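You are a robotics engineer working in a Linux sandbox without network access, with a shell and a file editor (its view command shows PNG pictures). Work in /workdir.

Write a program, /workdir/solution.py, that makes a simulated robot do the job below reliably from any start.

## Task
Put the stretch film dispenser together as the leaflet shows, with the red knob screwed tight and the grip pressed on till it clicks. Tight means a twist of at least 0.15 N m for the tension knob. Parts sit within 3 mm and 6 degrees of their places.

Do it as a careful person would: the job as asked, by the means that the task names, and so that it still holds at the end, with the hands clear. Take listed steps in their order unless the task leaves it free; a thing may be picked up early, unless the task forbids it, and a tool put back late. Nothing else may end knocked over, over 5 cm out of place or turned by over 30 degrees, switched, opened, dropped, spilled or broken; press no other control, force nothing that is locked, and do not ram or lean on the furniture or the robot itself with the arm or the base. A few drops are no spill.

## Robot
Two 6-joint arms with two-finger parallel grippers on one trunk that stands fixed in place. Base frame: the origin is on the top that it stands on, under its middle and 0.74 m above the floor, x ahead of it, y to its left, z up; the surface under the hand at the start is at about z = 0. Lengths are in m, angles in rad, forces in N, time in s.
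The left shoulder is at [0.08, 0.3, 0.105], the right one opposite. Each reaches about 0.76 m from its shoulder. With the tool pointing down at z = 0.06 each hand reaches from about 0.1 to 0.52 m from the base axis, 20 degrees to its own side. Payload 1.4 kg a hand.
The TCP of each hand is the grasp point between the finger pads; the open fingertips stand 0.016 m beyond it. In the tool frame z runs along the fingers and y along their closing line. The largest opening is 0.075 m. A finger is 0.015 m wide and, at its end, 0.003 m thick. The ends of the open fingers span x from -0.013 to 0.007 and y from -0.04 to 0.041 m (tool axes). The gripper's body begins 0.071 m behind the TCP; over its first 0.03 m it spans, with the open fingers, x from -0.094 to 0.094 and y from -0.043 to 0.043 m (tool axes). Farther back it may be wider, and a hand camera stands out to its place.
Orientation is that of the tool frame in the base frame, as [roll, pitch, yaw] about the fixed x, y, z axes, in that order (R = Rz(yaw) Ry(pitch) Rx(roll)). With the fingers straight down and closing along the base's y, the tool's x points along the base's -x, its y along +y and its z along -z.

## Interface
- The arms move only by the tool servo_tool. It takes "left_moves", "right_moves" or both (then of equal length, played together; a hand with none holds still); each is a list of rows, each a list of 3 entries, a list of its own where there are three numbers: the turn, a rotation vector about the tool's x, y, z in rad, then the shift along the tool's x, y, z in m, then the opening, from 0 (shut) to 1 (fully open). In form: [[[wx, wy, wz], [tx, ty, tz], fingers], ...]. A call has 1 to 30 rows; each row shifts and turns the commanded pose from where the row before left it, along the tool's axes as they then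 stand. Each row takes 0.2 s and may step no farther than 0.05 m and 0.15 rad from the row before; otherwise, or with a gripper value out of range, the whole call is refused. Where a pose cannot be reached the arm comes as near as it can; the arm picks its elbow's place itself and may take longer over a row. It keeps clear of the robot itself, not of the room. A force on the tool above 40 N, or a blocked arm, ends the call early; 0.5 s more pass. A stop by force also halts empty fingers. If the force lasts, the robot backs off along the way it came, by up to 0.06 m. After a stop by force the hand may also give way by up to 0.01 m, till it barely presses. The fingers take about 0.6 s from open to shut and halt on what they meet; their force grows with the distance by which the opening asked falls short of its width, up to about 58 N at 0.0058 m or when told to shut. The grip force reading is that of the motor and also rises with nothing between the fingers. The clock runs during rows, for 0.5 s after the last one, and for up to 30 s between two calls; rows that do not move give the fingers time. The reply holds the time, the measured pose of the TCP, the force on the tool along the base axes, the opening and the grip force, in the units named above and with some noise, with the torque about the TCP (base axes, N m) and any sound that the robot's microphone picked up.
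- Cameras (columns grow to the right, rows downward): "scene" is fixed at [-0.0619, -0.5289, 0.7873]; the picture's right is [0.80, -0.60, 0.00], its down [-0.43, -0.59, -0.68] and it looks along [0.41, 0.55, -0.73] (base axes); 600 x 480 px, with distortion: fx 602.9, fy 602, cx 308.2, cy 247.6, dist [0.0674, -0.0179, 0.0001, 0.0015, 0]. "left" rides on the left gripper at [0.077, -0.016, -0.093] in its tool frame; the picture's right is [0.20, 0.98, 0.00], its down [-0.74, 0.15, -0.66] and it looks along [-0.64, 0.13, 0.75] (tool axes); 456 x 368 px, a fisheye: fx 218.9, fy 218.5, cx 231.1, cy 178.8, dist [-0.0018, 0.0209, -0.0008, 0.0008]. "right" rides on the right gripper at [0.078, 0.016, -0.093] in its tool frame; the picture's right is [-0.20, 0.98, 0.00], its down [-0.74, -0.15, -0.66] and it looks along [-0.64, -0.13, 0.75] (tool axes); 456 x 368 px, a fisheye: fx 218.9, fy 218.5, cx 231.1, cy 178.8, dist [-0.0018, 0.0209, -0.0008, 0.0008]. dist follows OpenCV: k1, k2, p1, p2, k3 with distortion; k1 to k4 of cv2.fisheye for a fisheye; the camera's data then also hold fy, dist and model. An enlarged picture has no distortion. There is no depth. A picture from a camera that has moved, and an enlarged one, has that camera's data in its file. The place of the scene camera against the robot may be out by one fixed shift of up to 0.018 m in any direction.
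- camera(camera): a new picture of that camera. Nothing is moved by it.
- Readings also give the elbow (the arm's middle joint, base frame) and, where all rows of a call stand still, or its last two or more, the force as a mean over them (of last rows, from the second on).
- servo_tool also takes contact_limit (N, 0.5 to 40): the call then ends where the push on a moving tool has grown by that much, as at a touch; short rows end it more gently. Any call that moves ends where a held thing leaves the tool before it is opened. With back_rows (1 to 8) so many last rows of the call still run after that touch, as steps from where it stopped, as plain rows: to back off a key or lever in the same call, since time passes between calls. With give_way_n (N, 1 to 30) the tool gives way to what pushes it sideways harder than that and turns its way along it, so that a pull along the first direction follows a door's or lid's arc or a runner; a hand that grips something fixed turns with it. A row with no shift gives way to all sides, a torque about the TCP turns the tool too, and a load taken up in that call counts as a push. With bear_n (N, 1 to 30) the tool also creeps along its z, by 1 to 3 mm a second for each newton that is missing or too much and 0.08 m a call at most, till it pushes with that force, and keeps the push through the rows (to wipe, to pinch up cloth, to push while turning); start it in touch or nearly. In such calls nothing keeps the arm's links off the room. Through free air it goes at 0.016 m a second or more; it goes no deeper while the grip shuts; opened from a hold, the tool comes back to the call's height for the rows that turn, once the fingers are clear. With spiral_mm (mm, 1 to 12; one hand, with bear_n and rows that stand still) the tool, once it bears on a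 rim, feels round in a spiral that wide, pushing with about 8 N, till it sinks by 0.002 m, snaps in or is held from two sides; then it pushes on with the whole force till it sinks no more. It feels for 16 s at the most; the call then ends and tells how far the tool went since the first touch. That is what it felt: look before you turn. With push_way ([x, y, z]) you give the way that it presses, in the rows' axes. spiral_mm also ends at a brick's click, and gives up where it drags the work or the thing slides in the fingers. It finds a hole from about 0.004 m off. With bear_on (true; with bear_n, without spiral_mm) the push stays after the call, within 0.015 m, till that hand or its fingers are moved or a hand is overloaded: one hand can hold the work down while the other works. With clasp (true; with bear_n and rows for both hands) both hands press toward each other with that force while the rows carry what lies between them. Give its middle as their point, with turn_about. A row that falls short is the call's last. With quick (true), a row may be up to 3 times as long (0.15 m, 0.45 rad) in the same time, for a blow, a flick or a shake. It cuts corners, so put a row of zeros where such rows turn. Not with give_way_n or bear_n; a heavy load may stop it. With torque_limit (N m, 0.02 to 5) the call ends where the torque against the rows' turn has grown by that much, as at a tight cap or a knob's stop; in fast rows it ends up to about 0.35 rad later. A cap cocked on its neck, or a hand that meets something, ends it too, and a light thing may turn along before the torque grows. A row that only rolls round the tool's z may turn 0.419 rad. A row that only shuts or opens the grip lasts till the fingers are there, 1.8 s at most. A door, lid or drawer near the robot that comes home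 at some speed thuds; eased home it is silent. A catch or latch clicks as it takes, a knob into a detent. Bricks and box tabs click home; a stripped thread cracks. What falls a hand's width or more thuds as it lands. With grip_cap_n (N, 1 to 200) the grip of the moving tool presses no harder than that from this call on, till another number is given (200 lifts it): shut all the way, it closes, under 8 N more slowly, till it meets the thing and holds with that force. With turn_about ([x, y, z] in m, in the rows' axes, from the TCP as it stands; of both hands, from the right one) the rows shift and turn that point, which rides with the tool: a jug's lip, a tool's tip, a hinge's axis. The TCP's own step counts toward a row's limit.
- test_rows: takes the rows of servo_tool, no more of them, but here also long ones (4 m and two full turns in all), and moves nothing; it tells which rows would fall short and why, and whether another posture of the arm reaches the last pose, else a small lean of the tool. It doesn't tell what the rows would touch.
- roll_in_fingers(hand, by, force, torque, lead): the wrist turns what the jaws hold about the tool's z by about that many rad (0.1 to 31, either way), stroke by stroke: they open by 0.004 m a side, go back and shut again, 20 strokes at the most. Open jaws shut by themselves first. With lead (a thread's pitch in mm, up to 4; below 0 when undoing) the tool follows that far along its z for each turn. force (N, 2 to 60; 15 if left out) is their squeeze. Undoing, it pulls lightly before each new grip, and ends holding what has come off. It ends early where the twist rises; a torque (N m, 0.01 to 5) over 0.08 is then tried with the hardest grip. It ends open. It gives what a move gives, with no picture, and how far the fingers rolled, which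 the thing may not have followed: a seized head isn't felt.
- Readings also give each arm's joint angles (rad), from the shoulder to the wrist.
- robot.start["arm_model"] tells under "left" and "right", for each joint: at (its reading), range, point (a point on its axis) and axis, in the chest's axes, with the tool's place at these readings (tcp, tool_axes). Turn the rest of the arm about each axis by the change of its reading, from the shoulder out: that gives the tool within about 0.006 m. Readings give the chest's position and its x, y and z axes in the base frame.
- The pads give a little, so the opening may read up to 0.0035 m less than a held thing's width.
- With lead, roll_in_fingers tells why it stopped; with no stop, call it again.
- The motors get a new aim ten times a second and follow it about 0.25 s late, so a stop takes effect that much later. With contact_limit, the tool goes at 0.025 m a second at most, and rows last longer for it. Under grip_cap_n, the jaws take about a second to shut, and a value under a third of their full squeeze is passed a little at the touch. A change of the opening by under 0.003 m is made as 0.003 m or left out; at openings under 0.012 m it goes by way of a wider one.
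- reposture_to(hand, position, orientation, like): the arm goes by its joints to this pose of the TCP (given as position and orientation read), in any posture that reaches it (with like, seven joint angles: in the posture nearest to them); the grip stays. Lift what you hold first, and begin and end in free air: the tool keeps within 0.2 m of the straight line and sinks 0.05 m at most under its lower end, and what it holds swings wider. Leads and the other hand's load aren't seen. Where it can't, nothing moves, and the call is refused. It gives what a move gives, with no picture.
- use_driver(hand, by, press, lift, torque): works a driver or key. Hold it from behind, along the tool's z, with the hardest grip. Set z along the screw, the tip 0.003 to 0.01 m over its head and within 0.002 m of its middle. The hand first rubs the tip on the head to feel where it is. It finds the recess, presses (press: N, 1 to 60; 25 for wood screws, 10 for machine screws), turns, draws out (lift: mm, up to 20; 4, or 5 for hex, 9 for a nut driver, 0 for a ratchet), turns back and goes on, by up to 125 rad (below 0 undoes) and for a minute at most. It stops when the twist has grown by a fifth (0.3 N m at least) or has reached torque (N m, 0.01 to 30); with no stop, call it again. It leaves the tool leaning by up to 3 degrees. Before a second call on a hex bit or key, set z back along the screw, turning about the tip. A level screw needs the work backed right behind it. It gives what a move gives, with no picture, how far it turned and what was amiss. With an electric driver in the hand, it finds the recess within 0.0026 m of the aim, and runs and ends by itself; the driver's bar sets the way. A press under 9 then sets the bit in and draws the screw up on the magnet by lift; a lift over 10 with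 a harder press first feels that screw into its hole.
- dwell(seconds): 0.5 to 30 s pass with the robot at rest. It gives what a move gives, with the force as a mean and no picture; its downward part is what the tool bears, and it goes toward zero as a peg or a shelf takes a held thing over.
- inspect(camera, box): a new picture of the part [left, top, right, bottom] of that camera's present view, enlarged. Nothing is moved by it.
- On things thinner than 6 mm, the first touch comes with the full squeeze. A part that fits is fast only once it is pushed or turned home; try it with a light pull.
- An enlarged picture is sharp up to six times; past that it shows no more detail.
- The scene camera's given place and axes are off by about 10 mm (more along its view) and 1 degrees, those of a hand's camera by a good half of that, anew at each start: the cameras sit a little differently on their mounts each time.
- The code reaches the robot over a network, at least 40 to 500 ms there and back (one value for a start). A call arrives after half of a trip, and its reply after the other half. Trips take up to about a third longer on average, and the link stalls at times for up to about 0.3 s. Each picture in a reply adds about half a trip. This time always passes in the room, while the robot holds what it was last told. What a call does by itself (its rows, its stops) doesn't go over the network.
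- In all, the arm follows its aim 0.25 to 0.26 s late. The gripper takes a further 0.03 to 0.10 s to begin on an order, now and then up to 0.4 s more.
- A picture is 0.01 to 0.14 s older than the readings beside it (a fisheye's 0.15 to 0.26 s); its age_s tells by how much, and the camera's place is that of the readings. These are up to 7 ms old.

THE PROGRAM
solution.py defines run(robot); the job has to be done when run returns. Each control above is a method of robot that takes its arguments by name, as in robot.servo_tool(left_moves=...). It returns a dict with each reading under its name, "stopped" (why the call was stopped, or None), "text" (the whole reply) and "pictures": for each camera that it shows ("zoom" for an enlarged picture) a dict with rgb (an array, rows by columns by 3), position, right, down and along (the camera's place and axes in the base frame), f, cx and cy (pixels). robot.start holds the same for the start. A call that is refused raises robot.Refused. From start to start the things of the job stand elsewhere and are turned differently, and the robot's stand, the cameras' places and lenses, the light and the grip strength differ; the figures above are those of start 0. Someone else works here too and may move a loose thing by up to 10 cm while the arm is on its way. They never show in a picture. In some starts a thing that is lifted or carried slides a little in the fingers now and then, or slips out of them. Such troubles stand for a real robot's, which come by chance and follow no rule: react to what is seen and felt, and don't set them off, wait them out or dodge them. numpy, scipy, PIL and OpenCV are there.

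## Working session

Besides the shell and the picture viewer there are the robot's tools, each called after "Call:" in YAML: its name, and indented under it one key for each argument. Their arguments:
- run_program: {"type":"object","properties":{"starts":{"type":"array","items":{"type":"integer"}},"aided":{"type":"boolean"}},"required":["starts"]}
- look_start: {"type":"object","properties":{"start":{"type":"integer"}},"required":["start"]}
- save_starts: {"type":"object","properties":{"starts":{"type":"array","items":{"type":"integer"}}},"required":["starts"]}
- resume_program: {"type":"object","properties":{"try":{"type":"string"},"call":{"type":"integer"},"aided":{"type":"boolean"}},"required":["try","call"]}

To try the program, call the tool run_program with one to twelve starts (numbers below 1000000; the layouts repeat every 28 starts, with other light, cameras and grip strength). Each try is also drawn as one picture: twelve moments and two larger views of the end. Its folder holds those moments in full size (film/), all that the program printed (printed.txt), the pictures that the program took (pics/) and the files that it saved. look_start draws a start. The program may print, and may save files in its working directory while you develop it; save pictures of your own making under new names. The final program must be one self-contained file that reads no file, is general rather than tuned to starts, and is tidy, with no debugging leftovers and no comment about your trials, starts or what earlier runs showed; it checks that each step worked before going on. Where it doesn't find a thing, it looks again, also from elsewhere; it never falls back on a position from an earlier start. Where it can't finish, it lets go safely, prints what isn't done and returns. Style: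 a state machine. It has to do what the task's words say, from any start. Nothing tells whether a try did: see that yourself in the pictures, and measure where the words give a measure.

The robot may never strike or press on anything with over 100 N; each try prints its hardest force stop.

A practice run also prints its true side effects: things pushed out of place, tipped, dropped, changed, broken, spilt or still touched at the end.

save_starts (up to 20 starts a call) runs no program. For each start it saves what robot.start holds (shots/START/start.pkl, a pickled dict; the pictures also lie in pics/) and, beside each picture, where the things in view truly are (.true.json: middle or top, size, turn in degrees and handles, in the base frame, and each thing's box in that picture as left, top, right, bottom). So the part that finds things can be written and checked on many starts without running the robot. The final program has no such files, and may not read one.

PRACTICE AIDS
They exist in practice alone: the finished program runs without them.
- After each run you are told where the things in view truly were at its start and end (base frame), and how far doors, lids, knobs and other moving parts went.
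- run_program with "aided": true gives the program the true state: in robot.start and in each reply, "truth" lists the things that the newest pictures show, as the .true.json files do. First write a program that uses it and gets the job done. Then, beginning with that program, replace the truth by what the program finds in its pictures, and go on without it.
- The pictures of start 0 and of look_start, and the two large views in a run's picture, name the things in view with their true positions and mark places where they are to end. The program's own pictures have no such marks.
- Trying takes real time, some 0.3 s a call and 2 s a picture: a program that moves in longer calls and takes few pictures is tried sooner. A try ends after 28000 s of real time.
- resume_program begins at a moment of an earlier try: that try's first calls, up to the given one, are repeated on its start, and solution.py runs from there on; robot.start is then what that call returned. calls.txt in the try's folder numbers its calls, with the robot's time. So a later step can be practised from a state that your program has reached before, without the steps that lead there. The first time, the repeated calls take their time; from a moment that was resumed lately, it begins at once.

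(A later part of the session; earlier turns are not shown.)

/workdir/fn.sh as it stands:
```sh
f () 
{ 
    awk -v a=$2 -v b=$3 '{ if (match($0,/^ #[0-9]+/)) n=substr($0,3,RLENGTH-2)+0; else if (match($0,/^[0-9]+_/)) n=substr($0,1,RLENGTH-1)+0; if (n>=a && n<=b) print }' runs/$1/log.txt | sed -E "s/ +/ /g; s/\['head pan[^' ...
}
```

Call:
run_program:
  starts: [35,36,40,43]
  aided: true

```text
start 35: the program ran to its end; ended at 740 s after 386 calls; force stops 0; side effects: none; picture: runs/020_start35/film.png
truly, at the start (base frame, m): brake disc middle [0.305, 0.2, 0.017], turned -90.0 degrees; black core plug middle [0.425, 0.353, 0.026], turned 103.0 degrees; stretch film roll middle [0.402, 0.247, 0.062], turned 158.0 degrees; orange core plug middle [0.381, -0.412, 0.027], turned -98.0 degrees; thrust collar middle [0.456, -0.178, 0.017], turned -113.0 degrees; tension knob middle [0.395, -0.254, 0.025], turned 18.0 degrees; rubber grip middle [0.394, -0.334, 0.029], turned 126.0 degrees; orange t-shirt middle [0.597, -0.397, 0.04], its own corners (two of the hem, then the upper outer ends) [[0.553, -0.404, 0.006], [0.598, -0.405, 0.005], [0.652, -0.475, 0.005], [0.584, -0.287, 0.005]], the middle of its top edge [0.644, -0.382, 0.006], 19% lying open; white clothes tub middle [0.599, -0.39, 0.038], turned -90.0 degrees; dispenser frame middle [0.325, 0.065, 0.09], turned -180.0 degrees; grey work board middle [0.325, 0.0, 0.009], turned -90.0 degrees; bundle of card pads middle [0.606, 0.52, 0.014], turned -87.0 degrees; leaflet middle [0.599, 0.03, 0.133], turned -90.0 degrees
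truly, at the end (base frame, m): brake disc middle [0.367, 0.065, 0.024], turned -66.0 degrees; black core plug middle [0.368, 0.065, 0.042], turned 64.0 degrees; stretch film roll middle [0.368, 0.065, 0.085], turned -155.0 degrees; orange core plug middle [0.254, -0.121, 0.027], turned 154.0 degrees; thrust collar middle [0.498, 0.015, 0.027], turned -130.0 degrees; tension knob middle [0.395, -0.254, 0.025], turned 18.0 degrees; rubber grip middle [0.403, -0.328, 0.029], turned 39.0 degrees; orange t-shirt middle [0.597, -0.397, 0.04], its own corners (two of the hem, then the upper outer ends) [[0.553, -0.404, 0.006], [0.598, -0.405, 0.005], [0.652, -0.475, 0.005], [0.584, -0.287, 0.005]], the middle of its top edge [0.644, -0.382, 0.006], 19% lying open; dispenser frame middle [0.325, 0.065, 0.09], turned -180.0 degrees; white clothes tub middle [0.599, -0.39, 0.038], turned -90.0 degrees; bundle of card pads middle [0.606, 0.52, 0.014], turned -87.0 degrees
Setback: forced drop
Setback: forced drop
Setback: forced drop
Setback: forced drop
Setback: something is in the way of the left fingers
Setback: the thrust collar is not in the hand
Setback: something is in the way of the left fingers
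Setback: something is in the way of the left fingers
Setback: forced drop
Setback: the thrust collar cannot be gripped where it is
Setback: the thrust collar cannot be gripped where it is
Setback: the thrust collar cannot be gripped where it is
Setback: the thrust collar cannot be gripped where it is
Setback: the thrust collar cannot be gripped where it is
Setback: the thrust collar cannot be gripped where it is
Setback: the thrust collar cannot be gripped where it is
Setback: the thrust collar cannot be gripped where it is
Setback: the thrust collar cannot be gripped where it is
Setback: the thrust collar cannot be gripped where it is
Setback: the thrust collar cannot be gripped where it is
Setback: the thrust collar cannot be gripped where it is
Setback: the thrust collar cannot be gripped where it is
Setback: the thrust collar cannot be gripped where it is
Setback: the thrust collar cannot be gripped where it is
Setback: the thrust collar cannot be gripped where it is
Not done: the thrust collar is not fitted; the tension knob is not fitted; the rubber grip is not fitted; the knob is not tight; the grip has not clicked

start 36: the program ran to its end; ended at 564 s after 355 calls; force stops 0; side effects: none; picture: runs/020_start36/film.png
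truly, at the start (base frame, m): brake disc middle [0.413, 0.074, 0.017], turned 141.0 degrees; black core plug middle [0.388, 0.493, 0.026], turned -75.0 degrees; stretch film roll middle [0.369, 0.415, 0.062], turned 180.0 degrees; orange core plug middle [0.446, -0.097, 0.027], turned -105.0 degrees; thrust collar middle [0.45, -0.022, 0.017], turned 115.0 degrees; tension knob middle [0.393, -0.265, 0.025], turned 89.0 degrees; rubber grip middle [0.303, -0.253, 0.029], turned -1.0 degrees; orange t-shirt middle [0.597, -0.247, 0.04], its own corners (two of the hem, then the upper outer ends) [[0.553, -0.254, 0.006], [0.598, -0.255, 0.005], [0.652, -0.325, 0.005], [0.584, -0.137, 0.005]], the middle of its top edge [0.644, -0.232, 0.006], 19% lying open; white clothes tub middle [0.599, -0.24, 0.038], turned -90.0 degrees; dispenser frame middle [0.325, 0.215, 0.09], turned -180.0 degrees; grey work board middle [0.325, 0.15, 0.009], turned -90.0 degrees; bundle of card pads middle [0.606, 0.67, 0.014], turned -87.0 degrees
truly, at the end (base frame, m): brake disc middle [0.393, 0.165, 0.023], turned -167.0 degrees; black core plug middle [0.388, 0.493, 0.026], turned -75.0 degrees; stretch film roll middle [0.369, 0.415, 0.062], turned 180.0 degrees; orange core plug middle [0.446, -0.097, 0.027], turned -105.0 degrees; thrust collar middle [0.45, -0.022, 0.017], turned 115.0 degrees; tension knob middle [0.393, -0.265, 0.025], turned 89.0 degrees; rubber grip middle [0.304, -0.242, 0.029], turned 86.0 degrees; dispenser frame middle [0.325, 0.214, 0.093], turned 176.0 degrees; grey work board middle [0.325, 0.15, 0.009], turned -90.0 degrees; leaflet middle [0.599, 0.18, 0.133], turned -90.0 degrees; orange t-shirt middle [0.597, -0.247, 0.04], its own corners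 (two of the hem, then the upper outer ends) [[0.553, -0.254, 0.006], [0.598, -0.255, 0.005], [0.652, -0.325, 0.005], [0.584, -0.137, 0.005]], the middle of its top edge [0.644, -0.232, 0.006], 19% lying open; white clothes tub middle [0.599, -0.24, 0.038], turned -90.0 degrees
Setback: not found: black core plug
Setback: forced drop
Setback: the brake disc is not seen in its place
Setback: the brake disc was not seen where it had been
Setback: the brake disc was not seen where it had been
Setback: the brake disc was not seen where it had been
Setback: the brake disc was not seen where it had been
Setback: the brake disc was not seen where it had been
Setback: the brake disc was not seen where it had been
Setback: the brake disc was not seen where it had been
Setback: the brake disc was not seen where it had been
Setback: the brake disc was not seen where it had been
Setback: the brake disc was not seen where it had been
Setback: the brake disc was not seen where it had been
Setback: the brake disc cannot be gripped where it is
Setback: the brake disc cannot be gripped where it is
Setback: the brake disc cannot be gripped where it is
Setback: the brake disc cannot be gripped where it is
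Setback: the brake disc cannot be gripped where it is
Setback: the brake disc cannot be gripped where it is
Setback: the brake disc cannot be gripped where it is
Setback: the brake disc cannot be gripped where it is
Not done: the brake disc is not fitted; the black core plug is not fitted; the stretch film roll is not fitted; the orange core plug is not fitted; the thrust collar is not fitted; the tension knob is not fitted; the rubber grip is not fitted; the knob is not tight; the grip has not clicked

start 40: the program ran to its end; ended at 2231 s after 1616 calls; force stops 0; side effects: none; picture: runs/020_start40/film.png
truly, at the start (base frame, m): brake disc middle [0.459, 0.012, 0.017], turned 174.0 degrees; black core plug middle [0.325, 0.35, 0.026], turned -90.0 degrees; stretch film roll middle [0.439, 0.303, 0.062], turned 65.0 degrees; orange core plug middle [0.324, -0.209, 0.027], turned -160.0 degrees; thrust collar middle [0.342, 0.004, 0.017], turned -150.0 degrees; tension knob middle [0.314, -0.349, 0.025], turned 165.0 degrees; rubber grip middle [0.438, -0.376, 0.027], turned -28.0 degrees; dispenser frame middle [0.325, 0.115, 0.09], turned -180.0 degrees; orange t-shirt middle [0.604, -0.37, 0.04], its own corners (two of the hem, then the upper outer ends) [[0.56, -0.377, 0.006], [0.605, -0.377, 0.005], [0.66, -0.446, 0.005], [0.588, -0.26, 0.005]], the middle of its top edge [0.65, -0.353, 0.006], 19% lying open; white clothes tub middle [0.605, -0.362, 0.038], turned -89.0 degrees; grey work board middle [0.325, 0.05, 0.009], turned -90.0 degrees; leaflet middle [0.599, 0.08, 0.133], turned -90.0 degrees; bundle of card pads middle [0.606, 0.57, 0.014], turned -87.0 degrees
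truly, at the end (base frame, m): black core plug middle [0.368, 0.115, 0.042], turned -116.0 degrees; stretch film roll middle [0.368, 0.115, 0.085], turned -178.0 degrees; orange core plug middle [0.369, -0.238, 0.033], turned -112.0 degrees; tension knob middle [0.314, -0.349, 0.025], turned 165.0 degrees; rubber grip middle [0.438, -0.376, 0.027], turned -28.0 degrees; dispenser frame middle [0.325, 0.115, 0.09], turned 180.0 degrees; orange t-shirt middle [0.604, -0.37, 0.04], its own corners (two of the hem, then the upper outer ends) [[0.56, -0.377, 0.006], [0.605, -0.377, 0.005], [0.66, -0.446, 0.005], [0.588, -0.26, 0.005]], the middle of its top edge [0.65, -0.353, 0.006], 19% lying open; white clothes tub middle [0.605, -0.362, 0.038], turned -89.0 degrees; grey work board middle [0.325, 0.05, 0.009], turned -90.0 degrees; bundle of card pads middle [0.606, 0.57, 0.014], turned -87.0 degrees
Setback: forced drop
Setback: forced drop
Setback: forced drop
Setback: forced drop
Setback: forced drop
Setback: the thrust collar is not seen in its place
Setback: not found: thrust collar
Setback: not found: thrust collar
Setback: not found: thrust collar
Setback: not found: thrust collar
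Setback: not found: thrust collar
Setback: not found: thrust collar
Setback: not found: thrust collar
Setback: not found: thrust collar
Setback: not found: thrust collar
Setback: not found: thrust collar
Setback: not found: thrust collar
Setback: not found: thrust collar
Setback: not found: thrust collar
Setback: not found: thrust collar
Setback: not found: thrust collar
Setback: not found: thrust collar
Setback: not found: thrust collar
Setback: not found: thrust collar
Setback: not found: thrust collar
Not done: the thrust collar is not fitted; the tension knob is not fitted; the rubber grip is not fitted; the knob is not tight; the grip has not clicked

start 43: the program ran to its end; ended at 2160 s after 1530 calls; force stops 0; side effects: none; picture: runs/020_start43/film.png
truly, at the start (base frame, m): brake disc middle [0.419, 0.202, 0.017], turned -177.0 degrees; black core plug middle [0.381, 0.421, 0.026], turned 126.0 degrees; stretch film roll middle [0.415, 0.275, 0.062], turned -90.0 degrees; orange core plug middle [0.357, -0.27, 0.027], turned 74.0 degrees; thrust collar middle [0.32, 0.003, 0.017], turned -112.0 degrees; tension knob middle [0.39, -0.358, 0.025], turned -146.0 degrees; rubber grip middle [0.457, -0.256, 0.029], turned -122.0 degrees; orange t-shirt middle [0.597, -0.347, 0.04], its own corners (two of the hem, then the upper outer ends) [[0.553, -0.354, 0.006], [0.598, -0.355, 0.005], [0.652, -0.425, 0.005], [0.584, -0.237, 0.005]], the middle of its top edge [0.644, -0.332, 0.006], 19% lying open; white clothes tub middle [0.599, -0.34, 0.038], turned -90.0 degrees; grey work board middle [0.325, 0.05, 0.009], turned -90.0 degrees; bundle of card pads middle [0.606, 0.57, 0.014], turned -87.0 degrees; dispenser frame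 middle [0.325, 0.115, 0.09], turned -180.0 degrees; leaflet middle [0.599, 0.08, 0.133], turned -90.0 degrees
truly, at the end (base frame, m): black core plug middle [0.367, 0.115, 0.042], turned 115.0 degrees; stretch film roll middle [0.367, 0.114, 0.085], turned -33.0 degrees; orange core plug middle [0.319, -0.094, 0.027], turned 142.0 degrees; tension knob middle [0.39, -0.358, 0.025], turned -146.0 degrees; rubber grip middle [0.448, -0.25, 0.029], turned 150.0 degrees; dispenser frame middle [0.325, 0.115, 0.09], turned 180.0 degrees; orange t-shirt middle [0.597, -0.347, 0.04], its own corners (two of the hem, then the upper outer ends) [[0.553, -0.354, 0.006], [0.598, -0.355, 0.005], [0.652, -0.425, 0.005], [0.584, -0.237, 0.005]], the middle of its top edge [0.644, -0.332, 0.006], 19% lying open; white clothes tub middle [0.599, -0.34, 0.038], turned -90.0 degrees; grey work board middle [0.325, 0.05, 0.009], turned -90.0 degrees; bundle of card pads middle [0.606, 0.57, 0.014], turned -87.0 degrees
Setback: forced drop
Setback: forced drop
Setback: forced drop
Setback: forced drop
Setback: the thrust collar is not seen in its place
Setback: not found: thrust collar
Setback: not found: thrust collar
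Setback: not found: thrust collar
Setback: not found: thrust collar
Setback: not found: thrust collar
Setback: not found: thrust collar
Setback: not found: thrust collar
Setback: not found: thrust collar
Setback: not found: thrust collar
Setback: not found: thrust collar
Setback: not found: thrust collar
Setback: not found: thrust collar
Setback: not found: thrust collar
Setback: not found: thrust collar
Setback: not found: thrust collar
Setback: not found: thrust collar
Setback: not found: thrust collar
Setback: not found: thrust collar
Setback: not found: thrust collar
Not done: the thrust collar is not fitted; the tension knob is not fitted; the rubber grip is not fitted; the knob is not tight; the grip has not clicked
```

```bash
cd /workdir; python3 sm.py 020 | sed -E 's/(\[not found: thrust collar\] R S@[0-9]+ ?)+/[nf..]/g; s/(\[the (thrust collar|brake disc) cannot[^]]*\] R \w+@[0-9]+ ?)+/[cannot..]/g' | cut -c1-900; grep -h "see_fitted ok.*orange" runs/020*/log.txt | cut -c1-150; . ./fn.sh; f 020_start36 38 150 "travel<(park|lookouts)|== (choose|recover)|see_loose NO" | grep -vE "see_loose ok.*(roll|knob|orange|collar|grip)" | head -90
```

```text
020_start35 S@42 bra@59 #73thud [forced drop] R S@73 bra@77 bla@115 #129thud [forced drop] R S@129 bla@132 str@169 #184thud [forced drop] R S@184 str@188 > str@207 ora@258 > ora@276 #290thud [forced drop] R S@290 thr@295 > no:314_see_loose no:316_see_loose no:317_see_loose no:318_see_loose S@318 thr@326 thr@328 [something is in the way of the left fingers] R thr@335 [the thrust collar is not in the hand] R S@345 thr@353 [something is in the way of the left fingers] R thr@360 [something is in the way of the left fingers] R thr@366 [forced drop] R S@379 thr@383 [cannot..][the thrust collar cannot be gripped where it is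] [Not done: the thrust collar is not fitted; the tension knob ] | strokes 0 END calls 386 cpu 84.574178999
020_start36 S@54 [not found: black core plug] R S@165 bra@169 bra@171 no:174_see_loose #184thud [forced drop] R S@184 bra@188 bra@190 no:209_see_frame no:210_see_rod no:212_see_from_side w no:231_see_fitted no:232_see_frame no:233_see_fitted [the brake disc is not seen in its place] R S@233 bra@237 bra@239 no:242_see_loose no:245_see_loose no:246_see_loose no:247_see_loose [the brake disc was not seen where it had been] R S@248 bra@251 no:253_see_loose no:256_see_loose no:257_see_loose [the brake disc was not seen where it had been] R S@258 bra@261 no:263_see_loose no:266_see_loose no:267_see_loose no:268_see_loose [the brake disc was not seen where it had been] R S@269 bra@272 no:274_see_loose no:277_see_loose no:278_see_loose [the brake disc was not seen where it had been] R S@279 bra@282 no:284_see_loose no:287_see_loose no:288_see_loose [the brake disc was not seen where it had been]
020_start40 S@38 bra@55 #68thud [forced drop] R S@68 bra@76 bla@111 #125thud [forced drop] R S@125 bla@129 str@165 #180thud [forced drop] R S@180 str@183 > str@201 ora@253 #268thud [forced drop] R S@268 thr@273 #287thud [forced drop] R S@287 thr@295 no:311_see_frame no:327_see_fitted no:329_see_fitted [the thrust collar is not seen in its place] R S@329 [nf..][not found: thrust collar] [Not done: the thrust collar is not fitted; the tension knob ] | strokes 0 END calls 1616 cpu 475.9547249
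020_start43 S@38 bra@57 > bra@73 bla@109 #124thud [forced drop] R S@124 bla@128 str@166 [forced drop] R S@181 str@185 > str@202 > str@220 ora@271 > ora@292 #307thud [forced drop] R S@307 thr@312 #324thud [forced drop] R S@324 thr@328 no:346_see_frame no:347_see_rod no:362_see_fitted no:364_see_fitted [the thrust collar is not seen in its place] R S@364 [nf..][not found: thrust collar] [Not done: the thrust collar is not fitted; the tension knob ] | strokes 0 END calls 1530 cpu 359.8719552
295_see_fitted ok 0.58 n65  left orange core plug -4.8 [0.269, -0.1, 0.027] 180
273_see_fitted ok 0.61 n78  left orange core plug -6.3 [0.369, -0.238, 0.033] 60
312_see_fitted ok 0.58 n56  left orange core plug -3.6 [0.319, -0.094, 0.027] 0
038_see_frame NO 0.44 n128 {'blue': 0.24, 'steel': 0.62} left shift at tip [ 6. -24.4 -9.2] tilt [-1.4 -0.2] err [ 30.8 -22.2 -10.2] ttilt 0
 #39 67.3s l travel<learn_arms n19 [256.2 239.7 204.1] F [0.9, -0.2, 0.3] Tz -0.06 w 0.075 0.1 
040_see_frame ok 0.73 n250 {'blue': 0.7, 'steel': 0.76} left shift at tip [12. -9.3 -0.3] tilt [5.1 2.2] err [ 27.9 -14. 3.8] ttilt 0
calib [363.5 203.2 12. ] -3.6 [0.6 1.2] [ 1.3 -3.7 5.6 -5.7 2.3 -3.2] [-2.1 -0.2 0.2 -1.6 -0.7 -0.1]
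 #41 70.2s l travel<learn_arms n8 [257.6 259.3 212.9] F [-0.5, -0.5, -1.4] Tz 0.04 w 0.075 0.2 
042_see_frame NO 0.48 n147 {'blue': 0.73, 'steel': 0.27} left shift at tip [-79.9 14.9 -1.3] tilt [-0.4 1.2] err [43. -4.1 -0.9] ttilt 0
 #44 80.3s r travel<learn_arms n30 [264.9 67.5 220.3] F [-0.2, 3.9, 1.8] Tz -0.05 w 0.075 0.0 
 #45 81.8s r travel<learn_arms n4 [210.8 113.1 211.9] F [-0.1, 2.3, 1.9] Tz 0.0 w 0.075 0.1 
046_see_frame ok 0.85 n258 {'blue': 0.8, 'steel': 0.89} right shift at tip [-6.1 -0.4 12.6] tilt [-0.2 -2. ] err [32.6 -9.4 12.7] ttilt 0
calib [363.2 208.1 12. ] -2.3 [0.9 1.2 1.3] [ 0.9 -4. 5.7 -5.4 2.7 -2.5] [-3.6 1.9 -1.4 -1.6 -2.6 -2.6]
 #47 87.2s r travel<learn_arms n20 [343.6 103.3 185.9] F [-1.6, -1.0, -1.1] Tz 0.02 w 0.075 0.0 
048_see_frame ok 0.85 n282 {'blue': 0.85, 'steel': 0.85} right shift at tip [ 0.4 -0.9 -0.1] tilt [ 0.3 -1.1] err [38.3 -6.1 0.2] ttilt 0
calib [363. 208.9 12. ] -2.3 [2.1 1.2 1.7 2.2] [ 0.8 -4.1 5.7 -5.3 2.7 -2.6] [-3.4 2.1 -1.6 -1.6 -2.3 -2.6]
 #49 91.6s r travel<learn_arms n15 [294.4 107.9 179. ] F [1.0, 1.7, 0.0] Tz 0.03 w 0.075 0.0 
050_see_frame ok 0.86 n280 {'blue': 0.85, 'steel': 0.87} right shift at tip [0.1 1.1 1. ] tilt [ 0.1 -0.4] err [38. -4.3 1.1] ttilt 0
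calib [362.7 209.3 12. ] -2.3 [2.7 1.2 1.3 2. 1.7] [ 0.7 -4.2 5.7 -5.3 2.7 -2.6] [-3.4 2. -1.6 -1.6 -2.3 -2.7]
 #51 94.7s r travel<learn_arms n9 [234.5 81.8 215.3] F [0.8, 1.4, 1.7] Tz 0.03 w 0.075 0.1 
052_see_frame ok 0.89 n269 {'blue': 0.83, 'steel': 0.94} right shift at tip [1.4 0.3 1.3] tilt [ 0. -0.3] err [39.1 -4.6 1.4] ttilt 0
calib [362.2 209.6 12. ] -2.3 [3.1 1.2 1.1 2. 1.4 1.7] [ 0.6 -4.3 5.8 -5.2 2.7 -2.7] [-3.4 2. -1.5 -1.6 -2.4 -2.7]
 #53 98.5s r travel<learn_arms n12 [305.1 48.9 214.1] F [0.6, 1.1, 0.4] Tz -0.01 w 0.075 0.1 
054_see_frame ok 0.82 n254 {'blue': 0.83, 'steel': 0.81} right shift at tip [ 2. -0.5 0.8] tilt [ 0.2 -0.4] err [39. -5.3 0.9] ttilt 0
calib [362.5 209.1 12. ] -2.4 [3.7 1.2 1.1 1.7 1.3 1.5 1.3] [ 0.7 -4.2 5.8 -5.3 2.7 -2.7] [-3.4 1.9 -1.3 -1.7 -2.3 -2.7]
== survey right call 54 cpu 9
062_see_loose ok 0.80 n68 left brake disc [425.1 87.8 11. ] shift [-0.9 -1.2 -1. ] lean 0 h -176 err [12. 13.8 -1.5] ttilt 0
```

```bash
cd /workdir && ls && wc -l src/*.py
```

```text
V.pkl
b_shapes0.py
bel.py
build.py
cam0.py
cl.py
creep.py
creep2.py
creep3.py
dev.py
dims.py
e1.py
e10.py
e11.py
e2.py
e3.py
e4.py
e5.py
e6.py
e7.py
e8.py
e9.py
ed.py
em.py
extra.py
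fing.py
fing2.py
fn.sh
fr.py
fric.py
hooks.py
kin0.py
lg.sh
lib0.py
lib1.py
mont.py
off1.py
ov.py
pics
plan_rand.py
plan_test.py
rod.py
runs
shots
show.py
sm.py
solution.py
sq.py
src
start0
stops.py
t1.py
t11.py
t2.py
t20.py
t21.py
t22.py
t23.py
t24.py
t25.py
t26.py
t8.py
tr.py
v
vis0.py
  130 src/a_geom.py
  135 src/b_things.py
  196 src/c_vision.py
  205 src/d_arm.py
  116 src/e_room.py
  123 src/f_sight.py
  745 src/g_job.py
 1650 total
```

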